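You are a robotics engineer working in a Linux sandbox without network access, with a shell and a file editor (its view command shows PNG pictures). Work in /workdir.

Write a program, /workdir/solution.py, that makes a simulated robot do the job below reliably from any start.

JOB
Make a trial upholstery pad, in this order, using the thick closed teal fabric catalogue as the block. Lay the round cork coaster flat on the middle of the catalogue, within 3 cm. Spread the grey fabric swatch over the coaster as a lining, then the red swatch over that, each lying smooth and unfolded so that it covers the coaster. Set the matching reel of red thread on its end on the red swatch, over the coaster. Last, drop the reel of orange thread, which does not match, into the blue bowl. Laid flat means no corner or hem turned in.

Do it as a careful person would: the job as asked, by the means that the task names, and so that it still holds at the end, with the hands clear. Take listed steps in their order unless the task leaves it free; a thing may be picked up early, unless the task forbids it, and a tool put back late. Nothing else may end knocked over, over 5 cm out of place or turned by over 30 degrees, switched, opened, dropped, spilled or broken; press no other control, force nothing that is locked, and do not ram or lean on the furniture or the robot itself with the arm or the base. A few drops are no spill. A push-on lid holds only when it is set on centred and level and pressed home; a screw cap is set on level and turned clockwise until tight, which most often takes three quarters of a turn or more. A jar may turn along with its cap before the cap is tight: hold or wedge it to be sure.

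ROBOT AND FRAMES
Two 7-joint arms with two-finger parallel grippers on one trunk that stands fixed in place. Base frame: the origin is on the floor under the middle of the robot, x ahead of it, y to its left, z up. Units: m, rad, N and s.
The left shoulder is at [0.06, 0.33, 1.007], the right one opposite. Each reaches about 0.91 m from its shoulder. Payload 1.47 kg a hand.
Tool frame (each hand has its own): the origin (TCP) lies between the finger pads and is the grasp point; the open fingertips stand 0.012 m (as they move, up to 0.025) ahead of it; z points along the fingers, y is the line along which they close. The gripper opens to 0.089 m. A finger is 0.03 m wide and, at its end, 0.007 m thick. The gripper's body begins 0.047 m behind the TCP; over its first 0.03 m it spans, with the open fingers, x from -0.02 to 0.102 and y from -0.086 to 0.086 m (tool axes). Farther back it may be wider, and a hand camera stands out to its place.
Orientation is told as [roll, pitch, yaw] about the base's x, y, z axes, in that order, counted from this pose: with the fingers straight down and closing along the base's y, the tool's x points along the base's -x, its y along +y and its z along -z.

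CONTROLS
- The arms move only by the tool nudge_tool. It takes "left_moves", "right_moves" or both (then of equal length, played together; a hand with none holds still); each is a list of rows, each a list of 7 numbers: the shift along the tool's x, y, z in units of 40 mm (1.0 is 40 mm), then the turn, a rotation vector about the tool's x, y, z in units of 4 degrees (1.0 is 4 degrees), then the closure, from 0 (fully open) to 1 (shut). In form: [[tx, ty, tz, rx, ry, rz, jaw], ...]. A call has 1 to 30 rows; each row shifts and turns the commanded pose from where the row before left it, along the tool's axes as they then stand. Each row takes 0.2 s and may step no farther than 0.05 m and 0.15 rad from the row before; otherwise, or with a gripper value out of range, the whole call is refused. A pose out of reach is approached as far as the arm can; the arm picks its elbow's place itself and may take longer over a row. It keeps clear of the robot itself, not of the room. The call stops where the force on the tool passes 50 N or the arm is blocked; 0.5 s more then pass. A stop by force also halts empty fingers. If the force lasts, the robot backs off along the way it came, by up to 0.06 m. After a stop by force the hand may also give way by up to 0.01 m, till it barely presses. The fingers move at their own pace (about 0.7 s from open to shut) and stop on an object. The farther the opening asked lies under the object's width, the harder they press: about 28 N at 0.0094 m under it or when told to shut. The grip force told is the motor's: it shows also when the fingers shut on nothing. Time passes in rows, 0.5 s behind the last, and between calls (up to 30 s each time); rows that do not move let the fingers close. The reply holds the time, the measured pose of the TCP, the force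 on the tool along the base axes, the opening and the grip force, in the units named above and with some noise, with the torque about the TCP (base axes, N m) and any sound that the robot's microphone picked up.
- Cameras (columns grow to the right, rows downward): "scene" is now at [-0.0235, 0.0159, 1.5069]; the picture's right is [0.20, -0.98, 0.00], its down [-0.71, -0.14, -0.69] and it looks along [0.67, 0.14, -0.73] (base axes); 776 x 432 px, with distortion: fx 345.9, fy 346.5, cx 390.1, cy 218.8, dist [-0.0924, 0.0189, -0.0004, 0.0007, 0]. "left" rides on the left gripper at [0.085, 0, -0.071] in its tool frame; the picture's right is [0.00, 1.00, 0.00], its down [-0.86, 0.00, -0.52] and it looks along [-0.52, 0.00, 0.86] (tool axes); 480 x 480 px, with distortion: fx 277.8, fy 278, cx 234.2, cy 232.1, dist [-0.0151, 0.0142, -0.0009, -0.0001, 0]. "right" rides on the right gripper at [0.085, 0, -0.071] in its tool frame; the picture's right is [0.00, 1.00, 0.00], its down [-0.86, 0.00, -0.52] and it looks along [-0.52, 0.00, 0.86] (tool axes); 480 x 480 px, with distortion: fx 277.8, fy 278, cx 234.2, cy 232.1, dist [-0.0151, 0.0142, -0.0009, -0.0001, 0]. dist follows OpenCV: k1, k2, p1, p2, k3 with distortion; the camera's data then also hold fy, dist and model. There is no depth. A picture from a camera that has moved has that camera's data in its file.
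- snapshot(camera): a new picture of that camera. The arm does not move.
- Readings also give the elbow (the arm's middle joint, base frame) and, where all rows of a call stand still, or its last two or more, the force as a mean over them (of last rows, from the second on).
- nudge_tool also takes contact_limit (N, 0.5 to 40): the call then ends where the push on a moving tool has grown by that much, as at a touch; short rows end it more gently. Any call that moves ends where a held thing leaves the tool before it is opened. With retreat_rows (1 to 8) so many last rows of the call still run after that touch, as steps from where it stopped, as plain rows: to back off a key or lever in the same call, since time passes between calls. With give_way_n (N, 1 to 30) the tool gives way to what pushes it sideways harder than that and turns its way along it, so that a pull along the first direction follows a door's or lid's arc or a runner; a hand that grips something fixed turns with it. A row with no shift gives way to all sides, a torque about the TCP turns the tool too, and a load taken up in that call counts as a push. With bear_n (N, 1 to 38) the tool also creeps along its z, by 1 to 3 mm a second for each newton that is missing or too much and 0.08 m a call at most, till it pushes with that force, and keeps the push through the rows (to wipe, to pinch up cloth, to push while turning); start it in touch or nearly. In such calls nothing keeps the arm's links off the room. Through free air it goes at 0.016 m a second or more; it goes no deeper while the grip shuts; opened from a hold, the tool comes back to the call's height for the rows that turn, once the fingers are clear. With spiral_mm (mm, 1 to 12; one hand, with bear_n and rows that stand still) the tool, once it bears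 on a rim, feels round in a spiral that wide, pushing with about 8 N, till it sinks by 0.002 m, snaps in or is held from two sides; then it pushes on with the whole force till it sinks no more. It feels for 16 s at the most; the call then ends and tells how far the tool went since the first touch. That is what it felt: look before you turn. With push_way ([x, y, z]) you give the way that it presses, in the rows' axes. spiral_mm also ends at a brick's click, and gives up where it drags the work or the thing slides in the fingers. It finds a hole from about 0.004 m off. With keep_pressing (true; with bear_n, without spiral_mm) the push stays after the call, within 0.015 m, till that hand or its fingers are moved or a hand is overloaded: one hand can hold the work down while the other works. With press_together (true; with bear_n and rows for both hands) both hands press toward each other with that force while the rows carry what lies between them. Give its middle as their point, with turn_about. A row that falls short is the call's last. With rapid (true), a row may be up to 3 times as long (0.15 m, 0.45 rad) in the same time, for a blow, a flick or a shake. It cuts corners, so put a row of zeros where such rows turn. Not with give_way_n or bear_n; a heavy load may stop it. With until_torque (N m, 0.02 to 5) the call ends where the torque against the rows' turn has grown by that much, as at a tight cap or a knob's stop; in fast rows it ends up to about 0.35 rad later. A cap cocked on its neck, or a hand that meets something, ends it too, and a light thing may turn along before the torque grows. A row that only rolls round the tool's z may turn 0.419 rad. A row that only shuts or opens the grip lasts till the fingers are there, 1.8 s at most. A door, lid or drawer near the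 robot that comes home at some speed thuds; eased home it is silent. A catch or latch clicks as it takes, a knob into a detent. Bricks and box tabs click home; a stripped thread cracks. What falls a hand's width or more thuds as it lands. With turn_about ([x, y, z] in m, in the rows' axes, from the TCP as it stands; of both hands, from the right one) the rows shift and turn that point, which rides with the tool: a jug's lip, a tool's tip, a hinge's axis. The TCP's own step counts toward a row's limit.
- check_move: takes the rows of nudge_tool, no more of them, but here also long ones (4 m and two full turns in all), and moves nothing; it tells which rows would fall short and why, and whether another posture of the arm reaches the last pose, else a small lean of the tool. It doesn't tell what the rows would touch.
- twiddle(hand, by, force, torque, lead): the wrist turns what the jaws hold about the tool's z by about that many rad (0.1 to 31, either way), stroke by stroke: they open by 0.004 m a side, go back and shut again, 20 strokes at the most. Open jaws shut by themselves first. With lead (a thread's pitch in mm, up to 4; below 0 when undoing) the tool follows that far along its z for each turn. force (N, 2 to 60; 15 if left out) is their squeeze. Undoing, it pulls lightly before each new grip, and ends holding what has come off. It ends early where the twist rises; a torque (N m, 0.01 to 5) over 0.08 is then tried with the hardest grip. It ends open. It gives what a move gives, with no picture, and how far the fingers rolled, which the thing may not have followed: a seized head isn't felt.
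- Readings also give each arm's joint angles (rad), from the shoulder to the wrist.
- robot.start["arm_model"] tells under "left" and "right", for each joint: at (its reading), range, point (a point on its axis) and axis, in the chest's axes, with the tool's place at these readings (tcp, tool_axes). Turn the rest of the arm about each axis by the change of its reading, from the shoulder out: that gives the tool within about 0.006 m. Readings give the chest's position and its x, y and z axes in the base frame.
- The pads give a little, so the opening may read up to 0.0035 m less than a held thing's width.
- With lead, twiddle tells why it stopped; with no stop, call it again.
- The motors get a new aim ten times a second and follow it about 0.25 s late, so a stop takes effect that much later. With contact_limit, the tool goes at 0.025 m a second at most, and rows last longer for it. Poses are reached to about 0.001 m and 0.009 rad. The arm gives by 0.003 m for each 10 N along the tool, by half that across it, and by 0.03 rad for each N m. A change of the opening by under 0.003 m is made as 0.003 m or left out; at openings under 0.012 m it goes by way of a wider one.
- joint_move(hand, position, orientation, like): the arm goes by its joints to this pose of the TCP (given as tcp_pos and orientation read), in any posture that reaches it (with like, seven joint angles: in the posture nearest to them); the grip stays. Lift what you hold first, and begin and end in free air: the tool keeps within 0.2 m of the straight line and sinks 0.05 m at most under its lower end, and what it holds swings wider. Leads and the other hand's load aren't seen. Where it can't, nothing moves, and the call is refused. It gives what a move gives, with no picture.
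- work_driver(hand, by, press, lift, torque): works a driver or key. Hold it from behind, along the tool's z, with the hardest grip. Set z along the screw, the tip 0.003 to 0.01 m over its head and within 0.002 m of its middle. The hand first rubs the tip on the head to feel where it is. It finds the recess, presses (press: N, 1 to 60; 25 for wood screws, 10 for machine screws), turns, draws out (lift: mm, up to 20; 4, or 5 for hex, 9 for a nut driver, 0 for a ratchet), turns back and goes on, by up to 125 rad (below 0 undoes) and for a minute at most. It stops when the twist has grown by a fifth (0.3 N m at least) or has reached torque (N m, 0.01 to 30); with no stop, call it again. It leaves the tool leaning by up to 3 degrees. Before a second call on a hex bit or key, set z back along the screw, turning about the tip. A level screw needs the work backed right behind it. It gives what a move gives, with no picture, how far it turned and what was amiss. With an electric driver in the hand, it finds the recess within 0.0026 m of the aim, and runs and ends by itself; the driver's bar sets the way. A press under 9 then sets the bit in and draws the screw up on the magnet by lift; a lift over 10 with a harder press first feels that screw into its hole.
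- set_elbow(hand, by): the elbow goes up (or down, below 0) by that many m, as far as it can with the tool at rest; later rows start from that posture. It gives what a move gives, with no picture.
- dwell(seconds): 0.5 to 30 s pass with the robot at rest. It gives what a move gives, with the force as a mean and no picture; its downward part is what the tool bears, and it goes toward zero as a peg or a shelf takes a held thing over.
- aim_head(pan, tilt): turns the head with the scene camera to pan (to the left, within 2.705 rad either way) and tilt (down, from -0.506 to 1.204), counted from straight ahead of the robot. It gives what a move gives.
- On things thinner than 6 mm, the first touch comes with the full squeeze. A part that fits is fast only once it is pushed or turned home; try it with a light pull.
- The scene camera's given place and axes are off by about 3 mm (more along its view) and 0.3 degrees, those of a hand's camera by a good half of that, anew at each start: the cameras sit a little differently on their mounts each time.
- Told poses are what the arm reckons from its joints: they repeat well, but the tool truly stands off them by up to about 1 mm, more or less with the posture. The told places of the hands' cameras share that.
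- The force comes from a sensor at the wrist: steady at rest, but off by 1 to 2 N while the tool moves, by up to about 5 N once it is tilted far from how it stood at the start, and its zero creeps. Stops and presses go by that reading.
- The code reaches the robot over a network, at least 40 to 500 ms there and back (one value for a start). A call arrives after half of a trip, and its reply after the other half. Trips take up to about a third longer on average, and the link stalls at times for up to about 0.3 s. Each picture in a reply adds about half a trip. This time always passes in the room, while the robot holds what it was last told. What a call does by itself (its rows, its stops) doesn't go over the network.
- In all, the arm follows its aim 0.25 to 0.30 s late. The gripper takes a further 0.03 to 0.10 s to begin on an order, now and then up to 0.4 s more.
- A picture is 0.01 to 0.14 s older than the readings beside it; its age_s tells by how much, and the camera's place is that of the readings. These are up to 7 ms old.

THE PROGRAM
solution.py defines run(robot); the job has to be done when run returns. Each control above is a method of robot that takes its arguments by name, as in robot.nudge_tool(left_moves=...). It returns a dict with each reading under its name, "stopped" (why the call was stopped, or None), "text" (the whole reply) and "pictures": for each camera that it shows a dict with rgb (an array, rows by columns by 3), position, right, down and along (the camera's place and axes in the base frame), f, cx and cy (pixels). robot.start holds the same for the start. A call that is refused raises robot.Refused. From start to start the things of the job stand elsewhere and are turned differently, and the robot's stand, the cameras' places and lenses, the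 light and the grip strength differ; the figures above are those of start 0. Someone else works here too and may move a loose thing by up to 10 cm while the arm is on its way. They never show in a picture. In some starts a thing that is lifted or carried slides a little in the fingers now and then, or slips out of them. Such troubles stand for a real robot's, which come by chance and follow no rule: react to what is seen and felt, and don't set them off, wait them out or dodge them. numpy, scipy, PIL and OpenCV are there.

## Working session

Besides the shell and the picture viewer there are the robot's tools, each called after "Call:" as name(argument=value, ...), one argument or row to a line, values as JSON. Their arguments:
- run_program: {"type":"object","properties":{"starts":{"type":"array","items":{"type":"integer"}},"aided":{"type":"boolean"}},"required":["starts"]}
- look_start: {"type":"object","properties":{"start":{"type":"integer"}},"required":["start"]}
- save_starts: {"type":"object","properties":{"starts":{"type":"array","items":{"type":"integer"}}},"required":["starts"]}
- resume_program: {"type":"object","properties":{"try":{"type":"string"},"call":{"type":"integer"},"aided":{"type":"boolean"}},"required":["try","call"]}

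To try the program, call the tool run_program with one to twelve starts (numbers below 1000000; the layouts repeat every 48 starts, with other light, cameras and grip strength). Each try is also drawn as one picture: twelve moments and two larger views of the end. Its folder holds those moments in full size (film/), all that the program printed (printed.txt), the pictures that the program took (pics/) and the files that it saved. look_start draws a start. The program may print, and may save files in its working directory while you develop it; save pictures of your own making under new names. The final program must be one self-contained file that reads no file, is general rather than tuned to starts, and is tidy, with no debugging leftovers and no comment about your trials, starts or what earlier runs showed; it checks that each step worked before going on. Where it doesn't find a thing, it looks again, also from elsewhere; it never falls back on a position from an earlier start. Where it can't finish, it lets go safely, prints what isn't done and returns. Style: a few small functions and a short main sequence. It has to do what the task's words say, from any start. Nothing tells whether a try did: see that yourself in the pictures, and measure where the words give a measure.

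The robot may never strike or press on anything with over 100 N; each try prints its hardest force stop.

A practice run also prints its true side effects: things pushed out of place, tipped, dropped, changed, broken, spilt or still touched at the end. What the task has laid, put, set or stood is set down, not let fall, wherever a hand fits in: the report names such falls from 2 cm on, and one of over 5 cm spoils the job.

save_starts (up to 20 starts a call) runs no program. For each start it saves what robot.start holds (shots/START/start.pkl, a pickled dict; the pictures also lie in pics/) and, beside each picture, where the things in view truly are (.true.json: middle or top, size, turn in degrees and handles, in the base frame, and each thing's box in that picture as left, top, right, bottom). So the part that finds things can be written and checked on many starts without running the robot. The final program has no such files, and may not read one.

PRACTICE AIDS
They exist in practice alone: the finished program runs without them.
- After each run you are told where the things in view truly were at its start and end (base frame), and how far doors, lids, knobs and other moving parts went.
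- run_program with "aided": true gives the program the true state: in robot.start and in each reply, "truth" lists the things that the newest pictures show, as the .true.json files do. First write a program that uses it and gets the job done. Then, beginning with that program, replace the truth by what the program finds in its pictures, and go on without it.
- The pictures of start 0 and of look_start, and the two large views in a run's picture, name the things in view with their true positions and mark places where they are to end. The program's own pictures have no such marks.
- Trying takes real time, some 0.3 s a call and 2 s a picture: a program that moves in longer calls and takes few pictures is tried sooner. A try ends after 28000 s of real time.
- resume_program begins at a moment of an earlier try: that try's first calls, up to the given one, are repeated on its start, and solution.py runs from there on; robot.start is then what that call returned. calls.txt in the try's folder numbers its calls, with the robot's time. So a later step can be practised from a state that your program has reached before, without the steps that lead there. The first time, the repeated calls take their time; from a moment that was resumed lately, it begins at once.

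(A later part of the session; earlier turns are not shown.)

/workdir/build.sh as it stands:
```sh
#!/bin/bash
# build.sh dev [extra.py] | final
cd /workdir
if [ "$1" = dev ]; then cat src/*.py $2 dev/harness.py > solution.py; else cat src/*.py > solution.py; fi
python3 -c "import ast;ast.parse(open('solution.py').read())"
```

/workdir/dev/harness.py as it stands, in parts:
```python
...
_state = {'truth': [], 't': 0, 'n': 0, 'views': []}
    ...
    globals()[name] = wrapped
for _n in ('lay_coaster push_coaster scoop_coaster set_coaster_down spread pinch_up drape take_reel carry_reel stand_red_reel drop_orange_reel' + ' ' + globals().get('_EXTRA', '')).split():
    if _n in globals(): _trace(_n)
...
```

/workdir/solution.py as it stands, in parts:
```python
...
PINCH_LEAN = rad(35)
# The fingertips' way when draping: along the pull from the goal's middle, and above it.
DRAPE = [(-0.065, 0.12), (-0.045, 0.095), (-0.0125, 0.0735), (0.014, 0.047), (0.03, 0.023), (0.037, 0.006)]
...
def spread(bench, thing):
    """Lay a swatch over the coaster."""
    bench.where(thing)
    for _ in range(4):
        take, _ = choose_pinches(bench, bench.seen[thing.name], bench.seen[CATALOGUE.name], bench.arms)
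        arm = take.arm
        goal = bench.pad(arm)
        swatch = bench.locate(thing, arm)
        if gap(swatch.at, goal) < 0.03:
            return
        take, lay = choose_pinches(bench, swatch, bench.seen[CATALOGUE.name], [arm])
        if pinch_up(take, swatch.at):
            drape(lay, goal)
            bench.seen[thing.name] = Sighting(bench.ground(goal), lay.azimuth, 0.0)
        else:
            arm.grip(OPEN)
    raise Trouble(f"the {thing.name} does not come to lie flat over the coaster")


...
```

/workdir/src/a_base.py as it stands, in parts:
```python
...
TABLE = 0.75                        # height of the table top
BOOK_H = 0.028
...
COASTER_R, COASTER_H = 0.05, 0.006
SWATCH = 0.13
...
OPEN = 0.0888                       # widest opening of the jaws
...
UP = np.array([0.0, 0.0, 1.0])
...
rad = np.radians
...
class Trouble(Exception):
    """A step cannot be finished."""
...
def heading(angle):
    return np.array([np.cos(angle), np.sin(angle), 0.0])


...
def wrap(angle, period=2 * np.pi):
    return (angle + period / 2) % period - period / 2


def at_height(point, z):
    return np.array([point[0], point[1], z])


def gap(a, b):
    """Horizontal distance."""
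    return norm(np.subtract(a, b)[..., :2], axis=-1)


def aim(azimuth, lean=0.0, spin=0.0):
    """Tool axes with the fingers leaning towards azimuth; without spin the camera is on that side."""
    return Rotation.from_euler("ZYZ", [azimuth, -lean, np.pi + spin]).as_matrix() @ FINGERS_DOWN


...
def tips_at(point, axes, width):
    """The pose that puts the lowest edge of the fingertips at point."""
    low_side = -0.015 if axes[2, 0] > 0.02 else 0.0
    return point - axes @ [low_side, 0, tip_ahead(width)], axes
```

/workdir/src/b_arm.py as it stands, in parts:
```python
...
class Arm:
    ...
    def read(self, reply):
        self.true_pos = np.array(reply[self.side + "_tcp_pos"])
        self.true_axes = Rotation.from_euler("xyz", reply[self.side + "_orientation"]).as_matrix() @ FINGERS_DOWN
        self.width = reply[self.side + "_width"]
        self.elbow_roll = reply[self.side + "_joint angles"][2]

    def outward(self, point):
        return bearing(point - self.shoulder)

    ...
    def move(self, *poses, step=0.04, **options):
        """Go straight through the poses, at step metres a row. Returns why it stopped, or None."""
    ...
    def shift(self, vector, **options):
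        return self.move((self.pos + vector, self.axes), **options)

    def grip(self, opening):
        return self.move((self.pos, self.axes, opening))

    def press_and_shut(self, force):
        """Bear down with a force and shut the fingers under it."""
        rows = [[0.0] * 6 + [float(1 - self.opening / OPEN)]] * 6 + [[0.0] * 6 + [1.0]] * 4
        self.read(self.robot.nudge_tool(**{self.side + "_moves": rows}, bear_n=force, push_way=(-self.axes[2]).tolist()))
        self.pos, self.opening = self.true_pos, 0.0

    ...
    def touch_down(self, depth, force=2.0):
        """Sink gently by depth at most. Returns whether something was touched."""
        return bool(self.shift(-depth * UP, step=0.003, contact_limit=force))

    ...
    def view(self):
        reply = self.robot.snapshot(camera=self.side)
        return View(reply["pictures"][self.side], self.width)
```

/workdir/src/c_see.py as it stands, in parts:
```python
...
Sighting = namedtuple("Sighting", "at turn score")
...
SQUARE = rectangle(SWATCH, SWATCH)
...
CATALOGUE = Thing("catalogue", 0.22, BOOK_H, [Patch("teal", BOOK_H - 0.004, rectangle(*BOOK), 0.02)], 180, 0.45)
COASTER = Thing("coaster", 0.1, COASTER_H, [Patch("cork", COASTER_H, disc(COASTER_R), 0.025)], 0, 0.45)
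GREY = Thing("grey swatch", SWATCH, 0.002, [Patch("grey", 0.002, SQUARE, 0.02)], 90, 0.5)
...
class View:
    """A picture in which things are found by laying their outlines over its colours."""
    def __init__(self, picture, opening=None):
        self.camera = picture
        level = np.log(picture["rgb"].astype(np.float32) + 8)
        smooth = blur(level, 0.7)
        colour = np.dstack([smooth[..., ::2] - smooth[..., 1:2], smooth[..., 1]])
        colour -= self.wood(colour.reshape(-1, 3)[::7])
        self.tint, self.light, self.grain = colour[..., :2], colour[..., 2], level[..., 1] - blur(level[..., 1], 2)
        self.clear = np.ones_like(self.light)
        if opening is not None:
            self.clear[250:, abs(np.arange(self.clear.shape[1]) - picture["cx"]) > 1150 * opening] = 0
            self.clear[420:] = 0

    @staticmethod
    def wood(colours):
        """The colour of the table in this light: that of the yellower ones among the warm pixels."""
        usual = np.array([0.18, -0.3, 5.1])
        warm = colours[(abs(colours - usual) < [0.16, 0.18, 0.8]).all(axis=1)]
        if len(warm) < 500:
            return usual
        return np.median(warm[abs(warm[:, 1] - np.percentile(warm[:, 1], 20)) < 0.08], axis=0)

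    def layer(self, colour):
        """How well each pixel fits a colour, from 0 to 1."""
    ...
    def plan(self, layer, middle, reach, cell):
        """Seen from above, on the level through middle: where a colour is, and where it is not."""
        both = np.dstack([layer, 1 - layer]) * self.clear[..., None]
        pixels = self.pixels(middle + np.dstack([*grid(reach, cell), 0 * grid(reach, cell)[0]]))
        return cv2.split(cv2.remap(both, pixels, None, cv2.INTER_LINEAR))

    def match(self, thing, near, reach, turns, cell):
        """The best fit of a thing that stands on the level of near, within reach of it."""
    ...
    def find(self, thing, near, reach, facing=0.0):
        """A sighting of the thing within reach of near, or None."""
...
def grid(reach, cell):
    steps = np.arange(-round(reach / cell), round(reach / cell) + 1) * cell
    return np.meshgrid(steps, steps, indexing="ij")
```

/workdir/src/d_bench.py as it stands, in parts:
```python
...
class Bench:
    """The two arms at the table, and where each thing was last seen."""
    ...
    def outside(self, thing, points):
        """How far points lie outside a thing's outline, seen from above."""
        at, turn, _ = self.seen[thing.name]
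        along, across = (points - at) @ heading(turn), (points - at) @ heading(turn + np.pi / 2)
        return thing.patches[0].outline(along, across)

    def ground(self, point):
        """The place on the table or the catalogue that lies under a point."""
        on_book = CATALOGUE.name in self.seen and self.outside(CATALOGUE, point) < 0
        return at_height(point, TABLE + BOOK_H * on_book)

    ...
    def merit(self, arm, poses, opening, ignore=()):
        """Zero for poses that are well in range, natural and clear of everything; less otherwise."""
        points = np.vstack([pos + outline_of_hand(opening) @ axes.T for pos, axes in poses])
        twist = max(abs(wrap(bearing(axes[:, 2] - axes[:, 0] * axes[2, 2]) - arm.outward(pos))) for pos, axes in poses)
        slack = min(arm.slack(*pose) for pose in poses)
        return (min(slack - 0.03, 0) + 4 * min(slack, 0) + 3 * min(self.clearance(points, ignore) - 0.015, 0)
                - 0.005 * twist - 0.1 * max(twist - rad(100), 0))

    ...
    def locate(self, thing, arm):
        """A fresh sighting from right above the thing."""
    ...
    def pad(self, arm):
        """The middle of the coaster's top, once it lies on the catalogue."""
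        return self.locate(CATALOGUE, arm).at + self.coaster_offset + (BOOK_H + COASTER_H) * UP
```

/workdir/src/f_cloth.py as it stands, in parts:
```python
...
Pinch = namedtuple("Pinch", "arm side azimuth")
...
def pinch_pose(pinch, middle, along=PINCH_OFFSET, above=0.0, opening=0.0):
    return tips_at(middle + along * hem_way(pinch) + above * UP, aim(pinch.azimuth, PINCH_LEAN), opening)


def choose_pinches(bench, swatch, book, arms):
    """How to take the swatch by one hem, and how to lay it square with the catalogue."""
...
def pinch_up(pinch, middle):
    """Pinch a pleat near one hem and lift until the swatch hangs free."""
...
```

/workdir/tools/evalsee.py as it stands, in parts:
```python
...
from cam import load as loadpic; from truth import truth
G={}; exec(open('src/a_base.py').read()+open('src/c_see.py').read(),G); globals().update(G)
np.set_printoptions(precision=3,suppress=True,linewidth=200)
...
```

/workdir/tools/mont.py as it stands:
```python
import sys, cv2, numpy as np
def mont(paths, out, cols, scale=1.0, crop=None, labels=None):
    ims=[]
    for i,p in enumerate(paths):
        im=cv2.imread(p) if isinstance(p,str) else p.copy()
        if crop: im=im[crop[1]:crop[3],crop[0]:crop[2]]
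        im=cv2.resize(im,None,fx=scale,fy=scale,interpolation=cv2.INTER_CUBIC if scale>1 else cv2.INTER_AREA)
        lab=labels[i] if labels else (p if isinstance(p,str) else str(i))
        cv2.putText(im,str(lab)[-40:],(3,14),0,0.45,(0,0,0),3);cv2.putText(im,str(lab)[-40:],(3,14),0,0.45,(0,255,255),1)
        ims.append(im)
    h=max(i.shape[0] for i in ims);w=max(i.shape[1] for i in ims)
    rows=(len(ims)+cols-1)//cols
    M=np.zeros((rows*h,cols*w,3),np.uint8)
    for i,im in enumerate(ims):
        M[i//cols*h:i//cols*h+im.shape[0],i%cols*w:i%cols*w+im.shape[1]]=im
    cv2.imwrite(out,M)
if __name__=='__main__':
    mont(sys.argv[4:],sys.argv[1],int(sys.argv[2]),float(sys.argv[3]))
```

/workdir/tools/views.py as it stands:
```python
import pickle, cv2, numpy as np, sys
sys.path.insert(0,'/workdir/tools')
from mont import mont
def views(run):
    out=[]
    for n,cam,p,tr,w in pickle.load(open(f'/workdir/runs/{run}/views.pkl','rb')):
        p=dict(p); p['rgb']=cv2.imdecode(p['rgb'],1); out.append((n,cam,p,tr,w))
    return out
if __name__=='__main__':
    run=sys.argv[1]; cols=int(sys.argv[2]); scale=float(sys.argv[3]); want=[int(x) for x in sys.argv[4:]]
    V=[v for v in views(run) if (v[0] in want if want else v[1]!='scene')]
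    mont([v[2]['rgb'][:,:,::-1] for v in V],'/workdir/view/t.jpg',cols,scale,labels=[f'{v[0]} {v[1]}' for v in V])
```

```bash
cd /workdir && sed -n '/>> pinch_up/,/>> spread/p' runs/017_start18/log.txt | cut -c1-200 | head -60
```

```text
[ 45   84.3] >> pinch_up
[ 46   87.2]   nudge l [0.793 0.079 0.787] w 0.0268 F [-0.2  0.   0. ] q [ 0.6  1.  -0.4  1.3  0.1  0.3  0.4] el 1.12  
[ 47   88.7]   nudge l [0.793 0.079 0.781] w 0.0268 F [0.  0.  0.5] q [ 0.6  1.  -0.4  1.3  0.1  0.3  0.4] el 1.11 {'contact_limit': 2.0} 
[ 48   92.1]   nudge l [0.795 0.076 0.779] w 0.0016 F [ 0.3 -0.7  7.5] q [ 0.6  1.1 -0.4  1.3  0.1  0.3  0.4] el 1.11 {'bear_n': 8.0} 
[ 49   94.4]   nudge l [0.793 0.031 0.919] w 0.0 F [-0.4  0.1 -0.2] q [ 0.7  0.9 -0.4  1.2  0.1  0.6  0.5] el 1.15  
[ 49   94.4] << pinch_up False
[ 50   95.8]   nudge l [0.792 0.03  0.919] w 0.0888 F [-0.3  0.1 -0.1] q [ 0.7  0.9 -0.4  1.2  0.1  0.6  0.5] el 1.15  
[ 51   98.5]   nudge l [ 0.482 -0.007  0.995] w 0.0888 F [ 0.  -0.1 -0.1] q [ 0.9 -0.1 -0.2  2.3 -0.   0.5  0. ] el 1.3  
[ 52   98.5] SEE catalogue 0.91 ok [ 0.587 -0.09   0.75 ] 13 err [-0. -1.] centre=[0.587, -0.089, 0.764] tilt=0
[ 53  101.5]   nudge l [0.665 0.089 0.919] w 0.0888 F [-0.2  0.5 -0.4] q [ 0.7  0.4 -0.3  2.   0.4  0.2 -0.3] el 1.26  
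[ 54  101.5] SEE grey swatch 0.19 NO [0.616 0.089 0.75 ] -27 err [81. 53.] centre=[0.535, 0.036, 0.762] lies_open=0.92 top_z=0.81
[ 55  104.9]   nudge l [0.413 0.19  1.081] w 0.0888 F [-0.1  0.1  0. ] q [ 0.8 -0.5 -0.3  2.2 -0.2  1.2  0.2] el 1.29  
[ 56  107.9]   joint l [0.237 0.666 1.08 ] w 0.0888 F [0.2 0.  0.1] q [-1.1 -0.5  0.   2.2  0.   1.2 -0. ] el 1.29  
[ 58  109.0] SEE grey swatch 0.73 ok [0.547 0.036 0.75 ] -48 err [12.  0.] centre=[0.535, 0.036, 0.762] lies_open=0.92 top_z=0.81
[ 59  112.9]   joint l [0.386 0.134 1.079] w 0.0888 F [-0.1  0.2  0. ] q [ 0.5 -0.5 -0.   2.2 -0.   1.2  0. ] el 1.29  
[ 60  114.5]   nudge l [0.468 0.085 0.929] w 0.0888 F [0.1 0.  0.1] q [ 0.5 -0.2  0.   2.5  0.   0.4 -0. ] el 1.31  
[ 61  114.5] SEE grey swatch 0.88 ok [0.534 0.031 0.75 ] -46 err [-1. -5.] centre=[0.535, 0.036, 0.762] lies_open=0.92 top_z=0.81
[ 61  114.5] >> pinch_up
[ 62  116.7]   nudge l [0.562 0.06  0.787] w 0.0271 F [-1.1  0.4 -1.3] q [ 0.1  0.5  0.5  2.1  1.7 -0.1 -2. ] el 1.24  
[ 63  118.2]   nudge l [0.562 0.06  0.781] w 0.0271 F [-0.4  0.6  0.7] q [ 0.1  0.5  0.5  2.   1.8 -0.1 -2.1] el 1.23 {'contact_limit': 2.0} 
[ 64  121.7]   nudge l [0.563 0.059 0.781] w 0.0019 F [0.6 0.1 7.6] q [ 0.2  0.5  0.5  2.   1.8 -0.1 -2.1] el 1.23 {'bear_n': 8.0} 
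[ 65  124.8]   nudge l [0.525 0.026 0.924] w 0.0019 F [ 0.   0.4 -0.7] q [ 0.5  0.1  0.1  2.3  0.6  0.2 -0.8] el 1.3  
[ 65  124.8] << pinch_up True
[ 65  124.8] >> drape
[ 66  126.8]   nudge l [ 0.518 -0.104  0.962] w 0.0019 F [-0.1  0.4 -0.7] q [ 0.5  0.3  0.2  1.9  0.6  0.6 -1.1] el 1.28  
[ 68  131.7]   nudge l [ 0.618 -0.081  0.818] w 0.0019 F [-0.3  0.4 -0.4] q [ 0.4  0.7  0.2  1.6  0.7  0.5 -1.4] el 1.2  
[ 69  133.9]   nudge l [ 0.618 -0.08   0.818] w 0.04 F [-0.1  0.4 -0.3] q [ 0.4  0.7  0.2  1.6  0.7  0.5 -1.4] el 1.19  
[ 70  135.0]   nudge l [ 0.617 -0.08   0.848] w 0.04 F [-0.3  0.5 -0.7] q [ 0.4  0.7  0.2  1.6  0.7  0.5 -1.3] el 1.21  
[ 71  136.2]   nudge l [ 0.617 -0.08   0.848] w 0.0 F [-0.1  0.5 -0.5] q [ 0.4  0.7  0.2  1.6  0.7  0.5 -1.3] el 1.21  
[ 72  137.2]   nudge l [ 0.621 -0.08   0.827] w 0.0 F [-0.2  0.6 -0.5] q [ 0.4  0.7  0.2  1.6  0.7  0.5 -1.4] el 1.2  
[ 73  139.4]   nudge l [ 0.621 -0.08   0.813] w 0.0 F [0.2 0.5 0.8] q [ 0.4  0.7  0.2  1.6  0.7  0.5 -1.4] el 1.19 {'contact_limit': 4.0} 
[ 74  140.7]   nudge l [ 0.62  -0.079  0.912] w 0.0888 F [-0.2  0.6 -0.7] q [ 0.4  0.6  0.2  1.6  0.6  0.6 -1.2] el 1.23  
[ 75  143.2]   nudge l [0.366 0.106 1.079] w 0.0888 F [ 0.3  0.2 -0.8] q [ 0.5 -0.5  0.1  2.2  0.1  1.2 -0.1] el 1.29  
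[ 76  145.9]   joint l [0.237 0.666 1.08 ] w 0.0888 F [0.1 0.1 0.2] q [-1.1 -0.5  0.   2.2  0.   1.2 -0. ] el 1.29  
[ 77  148.9]   joint r [ 0.406 -0.172  1.08 ] w 0.0888 F [-0.4 -0.6  0.4] q [ 0.4 -0.5  0.   2.2  0.   1.2  0. ] el 1.29  
[ 78  150.4]   nudge r [ 0.49  -0.134  0.999] w 0.0888 F [ 0.  -1.   0.3] q [ 0.4 -0.3  0.   2.4  0.   0.6 -0. ] el 1.3  
[ 79  150.4] SEE catalogue 0.75 ok [ 0.586 -0.086  0.75 ] 13 err [-1.  3.] centre=[0.587, -0.089, 0.764] tilt=0
[ 80  151.8]   nudge r [ 0.497 -0.13   0.957] w 0.0888 F [ 0.1 -0.7  0.3] q [ 0.4 -0.2  0.   2.4  0.   0.5 -0. ] el 1.3  
[ 81  151.8] SEE grey swatch 0.76 ok [ 0.579 -0.085  0.778] 6 err [-3.  1.] centre=[0.582, -0.086, 0.784] lies_open=1.0 top_z=0.791
[ 81  151.8] >> spread
[ 85  156.1] >> pinch_up
[ 86  159.1]   nudge r [ 0.789 -0.159  0.787] w 0.0271 F [ 0.4 -1.4  0.2] q [ 0.5  0.9 -0.3  1.5  0.   0.2  0.4] el 1.14  
[ 87  160.6]   nudge r [ 0.79  -0.158  0.781] w 0.0271 F [ 0.1 -1.7  0.8] q [ 0.5  0.9 -0.3  1.5  0.   0.2  0.4] el 1.14 {'contact_limit': 2.0} 
[ 88  168.0]   nudge r [ 0.792 -0.16   0.78 ] w 0.0032 F [ 0.3 -2.6  8.5] q [ 0.5  0.9 -0.3  1.5  0.   0.1  0.4] el 1.14 {'bear_n': 8.0} 
[ 89  170.3]   nudge r [ 0.788 -0.108  0.92 ] w 0.0016 F [ 0.3 -1.6 -0.1] q [ 0.6  0.7 -0.4  1.4 -0.   0.5  0.5] el 1.19  
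[ 89  170.3] << pinch_up True
[ 89  170.3] >> drape
[ 90  173.5]   nudge r [ 0.565 -0.024  0.961] w 0.0016 F [ 0.2 -1.4  0.5] q [ 1.   0.1 -0.5  2.2 -0.4  0.3  0.7] el 1.29  
[ 92  178.6]   nudge r [ 0.588 -0.123  0.818] w 0.0016 F [ 0.3 -1.5  0.3] q [ 0.7  0.4 -0.4  2.3 -0.4 -0.2  0.6] el 1.26  
[ 93  180.6]   nudge r [ 0.588 -0.123  0.818] w 0.0404 F [ 0.2 -1.6  0.5] q [ 0.7  0.4 -0.4  2.3 -0.4 -0.2  0.6] el 1.26  
[ 94  181.7]   nudge r [ 0.588 -0.123  0.848] w 0.0404 F [ 0.  -1.1  0. ] q [ 0.7  0.3 -0.4  2.3 -0.4 -0.1  0.6] el 1.27  
[ 95  182.9]   nudge r [ 0.588 -0.123  0.849] w 0.0 F [ 0.1 -1.4  0. ] q [ 0.7  0.3 -0.4  2.3 -0.4 -0.1  0.6] el 1.27  
[ 96  183.8]   nudge r [ 0.589 -0.126  0.827] w 0.0 F [ 0.2 -1.2  0. ] q [ 0.7  0.4 -0.4  2.3 -0.4 -0.2  0.6] el 1.26  
[ 97  186.1]   nudge r [ 0.59  -0.126  0.814] w 0.0 F [-0.1 -1.4  2.3] q [ 0.7  0.4 -0.4  2.3 -0.4 -0.2  0.6] el 1.26 {'contact_limit': 4.0} 
[ 98  187.3]   nudge r [ 0.588 -0.127  0.913] w 0.0888 F [ 0.1 -1.3  0.1] q [ 0.6  0.1 -0.3  2.3 -0.3  0.1  0.5] el 1.29  
[ 99  188.8]   nudge r [ 0.488 -0.132  0.999] w 0.0888 F [-0.3 -0.9  0.5] q [ 0.6 -0.3 -0.2  2.4 -0.1  0.6  0.1] el 1.3  
[100  188.8] SEE catalogue 0.73 ok [ 0.584 -0.086  0.75 ] 13 err [-3.  3.] centre=[0.587, -0.089, 0.764] tilt=0
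[101  190.2]   nudge r [ 0.495 -0.128  0.956] w 0.0888 F [-0.1 -0.6  0.3] q [ 0.6 -0.2 -0.2  2.4 -0.1  0.5  0.1] el 1.3  
[102  190.2] SEE red swatch 0.75 ok [ 0.581 -0.085  0.778] 14 err [-1.  3.] centre=[0.582, -0.088, 0.783] lies_open=1.0 top_z=0.789
[102  190.2] >> stand_red_reel
```

```bash
cd /workdir && python3 - <<'E'
import re
s=open('src/c_see.py').read()
old=s[s.index("        self.clear = np.ones_like(self.light)"):s.index("    @staticmethod")]
new='''        self.clear = np.ones_like(self.light) if opening is None else self.past_fingers(opening)

    def past_fingers(self, opening):
        """The pixels of a hand's camera that the hand itself does not hide."""
        row, column = np.indices(self.light.shape)
        aside = abs(column - self.camera["cx"])
        outer = 1300 * opening + np.interp(row, [250, 330, 380, 410], [28, 60, 125, 210])
        hidden = (row > 250) & (aside > 1080 * opening - 2) & (aside < outer) | (row > 420)
        return np.float32(~hidden)

'''
s=s.replace(old,new)
open('src/c_see.py','w').write(s)
E
cat > dev/x2.py <<'E'

def _experiment(robot):
    """drop the grey swatch from the hanging state in several ways, and look at it"""
    bench = Bench(robot); arm = bench.left; bench.parked.add(bench.right)
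    arm.opening = 0.0
    rng = np.random.default_rng(1)
    bench.seen['catalogue'] = book = Sighting(np.array([0.497, 0.068, 0.75]), rad(-45), 1)
    home = np.array([0.62, 0.33, 0.75])
    for k in range(8):
        where = [home, home, book.at + [0.06, 0.12, 0], book.at + [0, 0.03, 0.034]][k % 4]
        p = Pinch(arm, rng.choice([-1, 1]) if False else (1 if k == 0 else take.side), arm.outward(where))
        arm.move(pinch_pose(p, where, 0, 0.15 if k % 4 != 1 else 0.11), step=0.02)
        arm.grip(0.015); robot.dwell(seconds=0.5)
        arm.grip(OPEN)
        v = bench.view(arm, where, 0.3)
        t = [t for t in _state['truth'] if t['name'] == 'fabric swatch']
        t = min(t, key=lambda t: gap(t['centre'], where))
        print(k, t['centre'], t['lies_open'], t['top_z'], t['own_corners'])
        f = v.find(GREY._replace(least_score=0), bench.ground(np.array(t['centre'])), 0.05, 0)
        print('   found', f)
        take, _ = choose_pinches(bench, f, book, [arm])
        pinch_up(take, f.at + (0.004 * UP if f.at[2] > TABLE else 0))
E
./build.sh dev dev/x2.py
```

```text
(no output)
```

Call:
resume_program(
  try="017_start14",
  call=87,
  aided=true,
)

```text
start 14: the program ran to its end; ended at 325 s after 84 calls; force stops 0; side effects: swatch was pushed out of place; swatch is still touched; swatch is still touched; picture: runs/018_start14/film.png
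truly, at the start (base frame, m): coaster middle [0.489, 0.301, 0.753], turned 132.0 degrees; fabric catalogue middle [0.497, 0.068, 0.764], turned 135.0 degrees; fabric swatch middle [0.746, 0.139, 0.751], its own corners [[0.679, 0.203, 0.751], [0.683, 0.074, 0.751], [0.812, 0.076, 0.751], [0.808, 0.205, 0.751]], 100% lying open; coaster top [0.489, 0.301, 0.756], turned 132.0 degrees; fabric swatch middle [0.746, -0.021, 0.751], its own corners [[0.684, 0.047, 0.752], [0.678, -0.082, 0.751], [0.807, -0.089, 0.751], [0.813, 0.04, 0.751]], 100% lying open; thread spool middle [0.451, -0.125, 0.771], turned 176.0 degrees; thread spool middle [0.441, -0.271, 0.771], turned -30.0 degrees; slop bowl middle [0.516, -0.535, 0.793], turned 156.0 degrees; fabric catalogue cover middle [0.495, 0.065, 0.776], turned to -0.0 degrees (shut 0.0, open 178.0); spare sofa leg middle [0.75, -0.21, 0.879], turned -86.0 degrees; spare corner block middle [0.75, -0.21, 0.769], turned -86.0 degrees
truly, at the end (base frame, m): coaster middle [0.501, 0.066, 0.781], turned 169.0 degrees; fabric catalogue middle [0.497, 0.068, 0.764], turned 135.0 degrees; fabric swatch middle [0.505, 0.099, 0.882], its own corners [[0.444, 0.139, 0.832], [0.545, 0.069, 0.817], [0.571, 0.097, 0.908], [0.495, 0.153, 0.923]], 29% lying open; coaster top [0.501, 0.066, 0.784], turned 169.0 degrees; fabric swatch middle [0.746, -0.021, 0.751], its own corners [[0.684, 0.047, 0.752], [0.678, -0.082, 0.751], [0.807, -0.089, 0.751], [0.813, 0.04, 0.751]], 100% lying open; thread spool middle [0.451, -0.125, 0.771], turned 176.0 degrees; thread spool middle [0.441, -0.271, 0.771], turned -30.0 degrees; slop bowl middle [0.516, -0.535, 0.793], turned 156.0 degrees; fabric swatch middle [0.5, 0.092, 0.878], its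 own corners [[0.449, 0.149, 0.923], [0.457, 0.108, 0.802], [0.565, 0.05, 0.834], [0.542, 0.106, 0.925]], 24% lying open; fabric catalogue cover middle [0.495, 0.065, 0.776], turned to -0.0 degrees (shut 0.0, open 178.0); sewing drawer middle [0.62, 0.097, 0.637], slid to 0.0 (shut 0.0, open 0.32); spare sofa leg middle [0.75, -0.21, 0.879], turned -86.0 degrees; scrubbing brush middle [0.89, 0.153, 0.792], turned -94.0 degrees; lid middle [0.89, -0.05, 0.839], turned -90.0 degrees; spare corner block middle [0.75, -0.21, 0.769], turned -86.0 degrees; button jar middle [0.89, -0.05, 0.796], turned -90.0 degrees
truly, parts that move: fabric catalogue cover turns from 0 (shut) to 178 (open) degrees: -0 at the start, -0 to -0 on the way, -0 at the end; sewing drawer slides from 0 (shut) to 320 (open) mm: 0 at the start, 0 to 0 on the way, 0 at the end; sticky lint roll turns from 0 (shut) to 360 (open) degrees: -0 at the start, -0 to -0 on the way, -0 at the end; dial turns from 0 (shut) to 355 (open) degrees: 0 at the start, 0 to 0 on the way, 0 at the end
0 [0.615, 0.341, 0.752] 1.0 0.761 [[0.525, 0.337, 0.751], [0.621, 0.255, 0.761], [0.706, 0.348, 0.755], [0.605, 0.429, 0.751]]
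   found Sighting(at=array([0.617, 0.342, 0.75 ]), turn=np.float64(-0.7330382858376184), score=np.float64(0.830693899226219))
1 [0.62, 0.322, 0.755] 0.67 0.766 [[0.549, 0.323, 0.751], [0.677, 0.323, 0.751], [0.692, 0.36, 0.753], [0.566, 0.378, 0.751]]
   found Sighting(at=array([0.626, 0.353, 0.75 ]), turn=np.float64(-0.10471975511965977), score=np.float64(0.5032685827391674))
2 [0.57, 0.183, 0.762] 0.74 0.805 [[0.502, 0.165, 0.8], [0.602, 0.115, 0.753], [0.642, 0.228, 0.751], [0.514, 0.239, 0.751]]
   found Sighting(at=array([0.571, 0.168, 0.75 ]), turn=np.float64(-0.08726646259971647), score=np.float64(0.5584918734654849))
3 [0.512, 0.107, 0.786] 0.69 0.798 [[0.438, 0.117, 0.779], [0.561, 0.094, 0.779], [0.593, 0.122, 0.771], [0.479, 0.179, 0.779]]
   found Sighting(at=array([0.526, 0.135, 0.778]), turn=np.float64(-0.3490658503988659), score=np.float64(0.5239757335057504))
4 [0.746, 0.299, 0.751] 1.0 0.752 [[0.686, 0.369, 0.751], [0.677, 0.24, 0.751], [0.805, 0.229, 0.751], [0.815, 0.358, 0.752]]
   found Sighting(at=array([0.757, 0.288, 0.75 ]), turn=np.float64(-0.06981317007977318), score=np.float64(0.07497959352694039))
5 [0.601, 0.338, 0.751] 1.0 0.757 [[0.536, 0.403, 0.751], [0.538, 0.273, 0.751], [0.667, 0.275, 0.751], [0.662, 0.405, 0.751]]
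   found Sighting(at=array([0.618, 0.336, 0.75 ]), turn=np.float64(0.15707963267948966), score=np.float64(0.15496008405921557))
6 [0.552, 0.221, 0.754] 0.97 0.784 [[0.535, 0.31, 0.751], [0.475, 0.209, 0.784], [0.572, 0.132, 0.753], [0.637, 0.244, 0.751]]
   found Sighting(at=array([0.542, 0.168, 0.75 ]), turn=np.float64(-0.41887902047863906), score=np.float64(0.30574352419406914))
7 [0.496, 0.095, 0.789] 0.97 0.801 [[0.457, 0.175, 0.779], [0.418, 0.055, 0.779], [0.54, 0.019, 0.783], [0.571, 0.138, 0.778]]
   found Sighting(at=array([0.517, 0.104, 0.778]), turn=np.float64(-0.3490658503988659), score=np.float64(0.3095577187379295))
```

```bash
cd /workdir && python3 tools/views.py 018_start14 4 0.7
```

```text
(no output)
```

View /workdir/view/t.jpg

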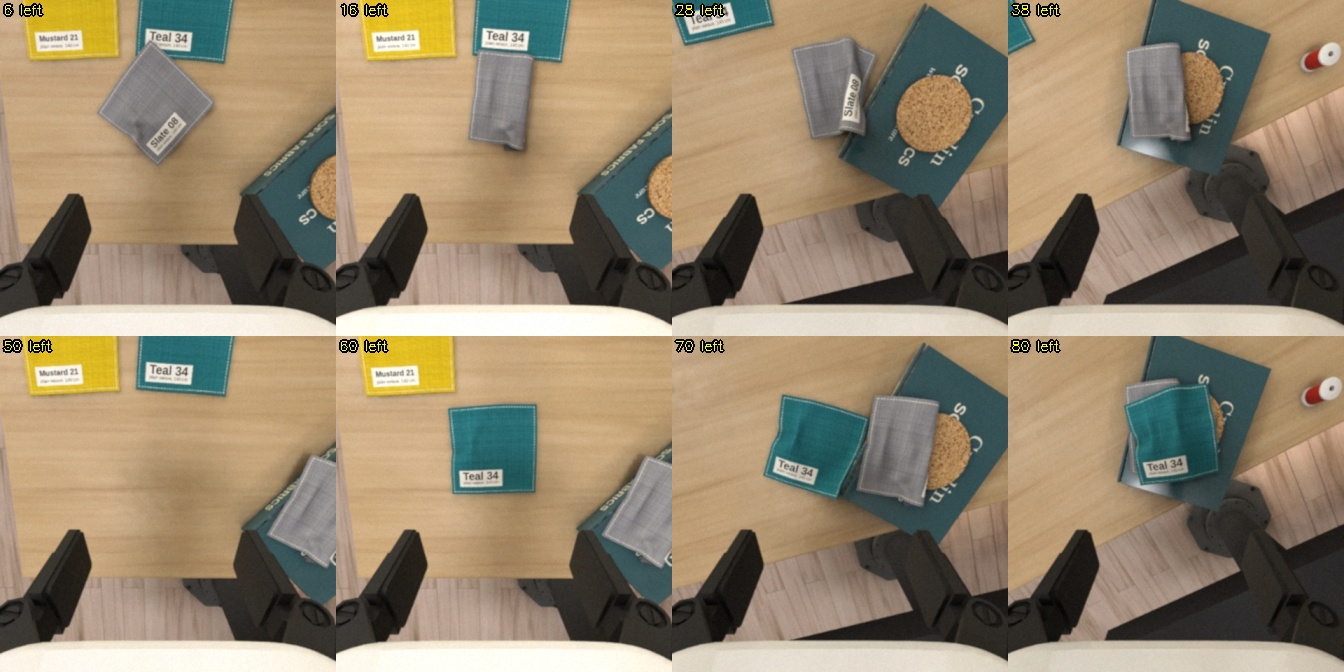

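```bash
cd /workdir && cp -r src /tmp/src_v1 && cat > src/f_cloth.py <<'E'


# ---------------------------------------------------------------- the swatches

PINCH_OPENING = 0.027
PINCH_OFFSET = 0.04                 # from the swatch's middle towards one hem
PINCH_LEAN = rad(35)
# The fingertips' way when draping: along the pull from the goal's middle, and above it.
DRAPE = [(-0.065, 0.15), (-0.065, 0.12), (-0.045, 0.095), (-0.0125, 0.0735), (0.014, 0.047), (0.03, 0.023), (0.037, 0.006)]
QUARTERS = rad([0, 90, 180, 270])

# A hand at the hem that lies along way from the middle, leaning to one side of that way.
Pinch = namedtuple("Pinch", "arm side middle way")


def pinch_pose(pinch, along=PINCH_OFFSET, above=0.0):
    axes = aim(pinch.way - pinch.side * np.pi / 2, PINCH_LEAN)
    return tips_at(pinch.middle + along * heading(pinch.way) + above * UP, axes, 0.0)


def find_hem(view, thing, near, way):
    """Where a swatch's middle would be, told only by the hem that lies along way from it."""
    half = thing.patches[0]._replace(outline=lambda x, y: np.where(x > 0.015, SQUARE(x, y), np.inf))
    return view.find(thing._replace(patches=[half], least_score=0.3), near, 0.05, way)


def lies_open(view, thing, swatch):
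    """Whether all four corners of a swatch are where a flat one has them."""
    x, y = grid(0.1, 0.002)
    colour, _ = view.plan(view.layer(thing.patches[0].colour), swatch.at + 0.002 * UP, 0.1, 0.002)
    along = [x * np.cos(way) + y * np.sin(way) for way in swatch.turn + QUARTERS]
    inside = np.max(along, axis=0) < SWATCH / 2
    return min(colour[inside & (along[k] + along[k - 1] > SWATCH - 0.03)].mean() for k in range(4))


def choose_pinches(bench, arms, hems, goal):
    """How to take a swatch by one of its hems, and how to lay it square with the catalogue."""
    def taking(pinch):
        spot = pinch.middle + PINCH_OFFSET * heading(pinch.way)
        on_an_edge = abs(bench.outside(CATALOGUE, spot)) < 0.025 or abs(bench.outside(COASTER, spot)) < 0.022
        poses = [pinch_pose(pinch), pinch_pose(pinch, 0.0, 0.15)]
        return bench.merit(pinch.arm, poses, PINCH_OPENING, [CATALOGUE] * (spot[2] > TABLE)) - on_an_edge

    def laying(pinch):
        poses = [pinch_pose(pinch, *DRAPE[i]) for i in (1, -1)]
        return bench.merit(pinch.arm, poses, PINCH_OPENING, [CATALOGUE])

    plans = []
    for arm, side, hem in product(arms, (1, -1), hems):
        take = Pinch(arm, side, hem.at, hem.turn)
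        lay = max((Pinch(arm, side, goal, way) for way in bench.seen[CATALOGUE.name].turn + QUARTERS), key=laying)
        plans.append((taking(take) + laying(lay) + 0.3 * hem.score, take, lay))
    return max(plans, key=lambda plan: plan[0])[1:]


def pinch_up(pinch):
    """Pinch a pleat near one hem and lift until the swatch hangs free. Returns whether that went well."""
    arm, clear = pinch.arm, TABLE + BOOK_H + 0.018 - pinch.middle[2]
    arm.move((*pinch_pose(pinch, above=clear + 0.05), PINCH_OPENING), pinch_pose(pinch, above=clear))
    if not arm.touch_down(clear + 0.012):
        return False
    arm.press_and_shut(8.0)
    return not arm.move(pinch_pose(pinch, -0.01, 0.15), step=0.02)


def drape(thing, pinch):
    """Land the free hem first and draw the swatch out over the goal; peel it off again if it lies askew."""
    arm, goal = pinch.arm, pinch.middle
    for last_chance in (False, False, False, True):
        if arm.move(pinch_pose(pinch, *DRAPE[0]), step=0.02) or arm.move(*[pinch_pose(pinch, *p) for p in DRAPE[1:]], step=0.01):
            return False
        lying = find_hem(arm.view(), thing, at_height(goal, max(goal[2] - COASTER_H, TABLE)), pinch.way + np.pi)
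        if lying and gap(lying.at, goal) < (0.012 if last_chance else 0.006):
            return True
        if arm.move(*[pinch_pose(pinch, *p) for p in DRAPE[::-1]], step=0.015) or not lying:
            return False
        pinch = pinch._replace(middle=pinch.middle + at_height(goal - lying.at, 0))
    return False


def release_and_pat(arm):
    """Let the pleat go and press it flat."""
    place = arm.pos
    arm.move(*[(place, arm.axes, opening) for opening in (0.013, 0.02, 0.03, 0.04)])
    arm.shift(0.03 * UP, step=0.02)
    arm.grip(0)
    arm.move((place + 0.009 * UP, arm.axes))
    arm.touch_down(0.03, force=4.0)
    arm.move((arm.pos + 0.02 * UP, arm.axes), (arm.pos + 0.1 * UP, arm.axes, OPEN))


def four_hems(swatch):
    return [swatch._replace(turn=swatch.turn + quarter) for quarter in QUARTERS]


def spread(bench, thing):
    """Lay a swatch flat over the coaster. One that will not open out there is first laid on its old place."""
    home = bench.where(thing)
    for _ in range(7):
        bench.where(thing)
        arm = choose_pinches(bench, bench.arms, four_hems(bench.seen[thing.name]), bench.where(COASTER))[0].arm
        goal = bench.pad(arm)
        swatch = bench.locate(thing, arm)
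        hems = four_hems(swatch)
        if lies_open(bench.latest, thing, swatch) < 0.4:
            hems = [find_hem(bench.latest, thing, hem.at, hem.turn) or hem._replace(score=0.0) for hem in hems]
        elif bench.outside(thing, goal) < -COASTER_R - 0.002:
            return
        take, lay = choose_pinches(bench, [arm], hems, goal)
        if pinch_up(take):
            if not drape(thing, lay) and not arm.lost:
                arm.move(*[pinch_pose(take._replace(middle=home), *p) for p in DRAPE], step=0.01)
            if not arm.lost:
                release_and_pat(arm)
        arm.grip(OPEN)
        bench.seen[thing.name] = Sighting(bench.ground(arm.tips()), lay.way, 0.0)
        thing = thing._replace(least_score=0.3)
    raise Trouble(f"the {thing.name} does not come to lie flat over the coaster")
E
grep -n "stopped" runs/017_start14/calls.txt | head; head -5 runs/017_start14/calls.txt | cut -c1-300
```

```text
1 3.7 s joint_move
2 8.6 s nudge_tool
3 11.7 s joint_move
4 12.8 s aim_head
5 12.9 s snapshot
```

```bash
cd /workdir && cat > tools/lib.py <<'E'
import sys,glob,re; sys.path.insert(0,'/workdir/tools')
from views import *
import types
S=types.ModuleType('S'); exec(''.join(open(f).read() for f in sorted(glob.glob('/workdir/src/*.py'))),S.__dict__)
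np.set_printoptions(precision=3,suppress=True,linewidth=200)
def log(run): return open(f'/workdir/runs/{run}/log.txt').read().split('\n')
def runs(*pats): return [d.split('/')[-1] for p in pats for d in sorted(glob.glob(f'/workdir/runs/{p}*'))]
def width_at(L,n):
    w=0.0888
    for l in L:
        m=re.match(r'\[\s*(\d+) .* w ([\d.]+) F',l)
        if m and int(m[1])<n: w=float(m[2])
    return w
def phase_at(L,n):
    ph=''
    for l in L:
        m=re.match(r'\[\s*(\d+) .*>> (\w+)',l)
        if m and int(m[1])<n: ph=m[2]
    return ph
def truth(V,n,name):
    for v in sorted(V,key=lambda v:abs(v[0]-n)):
        ts=[t for t in v[3] if t['name']==name and 'centre' in t]
        if ts: return ts
E
cat > /tmp/g.py <<'E'
import sys; sys.path.insert(0,'/workdir/tools')
from lib import *
ims=[];labs=[]
for r in runs('017'):
    V=views(r); L=log(r); seen={int(l[1:4]) for l in L if 'SEE' in l}
    for n,cam,p,tr,_ in V:
        w=width_at(L,n)
        if cam=='scene' or n in seen or w>0.04: continue
        ph=phase_at(L,n); last=[l for l in L if '>>' in l and int(l[1:4])<n]
        bowl=any('drop_orange' in l for l in last)
        t=truth(V,n,'slop bowl' if bowl else 'fabric catalogue')[0]; th=S.BOWL if bowl else S.CATALOGUE
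        f=S.View(p,w).find(th._replace(least_score=0),S.at_height(t['centre'],0.75)+[0.03,-0.04,0],0.16,0)
        print(r,n,ph,th.name,'%.2f'%f.score,np.round((f.at-t['centre'])[:2]*1000),round(S.wrap(np.degrees(f.turn)-t['yaw'],180)) if not bowl else '')
        if r in('017_start14','017_start2','017_start31'): ims.append(p['rgb'][:,:,::-1]); labs.append(f'{r} {n}')
mont(ims,'/workdir/view/t.jpg',6,0.5,labels=labs)
E
python3 /tmp/g.py
```

```text
017_start14 32 scoop_coaster catalogue 0.41 [4. 5.] -1
017_start14 69 scoop_coaster catalogue 0.26 [  0. -35.] -89
017_start14 89 drape catalogue 0.38 [  0. -34.] -90
017_start14 113 drape catalogue 0.26 [ 0. -1.] 0
017_start14 158 carry_reel catalogue 0.31 [ 1. -3.] 0
017_start14 177 carry_reel bowl 0.43 [-2.  0.] 
017_start15 36 scoop_coaster catalogue 0.27 [ 25. -12.] 0
017_start15 56 drape catalogue 0.36 [0. 4.] 0
017_start15 88 drape catalogue 0.39 [1. 5.] 1
017_start15 111 carry_reel catalogue 0.32 [1. 4.] 0
017_start15 127 carry_reel bowl 0.31 [6. 1.] 
017_start18 31 scoop_coaster catalogue 0.22 [ 50. -68.] -80
017_start18 67 drape catalogue 0.40 [-1.  0.] 0
017_start18 91 drape catalogue 0.29 [18. 32.] 89
017_start18 113 carry_reel catalogue 0.29 [-1.  2.] 0
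017_start18 131 carry_reel bowl 0.30 [4. 3.] 
017_start2 31 scoop_coaster catalogue 0.26 [ -1. -42.] 1
017_start2 51 drape catalogue 0.35 [-1.  1.] 0
017_start2 75 drape catalogue 0.32 [1. 1.] 0
017_start2 102 carry_reel catalogue 0.29 [0. 0.] 1
017_start2 120 carry_reel bowl 0.44 [0. 2.] 
017_start31 32 scoop_coaster catalogue 0.27 [  7. -32.] 0
017_start31 52 drape catalogue 0.37 [-19. -28.] -90
017_start31 76 drape catalogue 0.32 [3. 4.] 0
017_start31 100 carry_reel catalogue 0.37 [-1. -1.] 0
017_start31 121 carry_reel bowl 0.30 [ 5. -0.] 
017_start39 31 scoop_coaster catalogue 0.25 [ 15. -39.] 1
017_start39 51 drape catalogue 0.37 [-16. -32.] -89
017_start39 75 drape catalogue 0.40 [3. 3.] 0
017_start39 96 carry_reel catalogue 0.32 [4. 3.] 0
017_start39 114 carry_reel bowl 0.30 [4. 0.] 
017_start44 33 scoop_coaster catalogue 0.24 [  8. -40.] -90
017_start44 53 drape catalogue 0.37 [  7. -30.] -90
017_start44 79 drape catalogue 0.33 [2. 3.] 0
017_start44 106 carry_reel catalogue 0.37 [4. 3.] 1
017_start44 124 carry_reel bowl 0.43 [ 1. -3.] 
017_start47 30 scoop_coaster catalogue 0.22 [ 34. -71.] -87
017_start47 50 drape catalogue 0.33 [ 25. -18.] -89
017_start47 74 drape catalogue 0.28 [19. 27.] -90
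017_start47 97 carry_reel catalogue 0.32 [0. 0.] 0
017_start47 115 carry_reel bowl 0.27 [0. 1.] 
```

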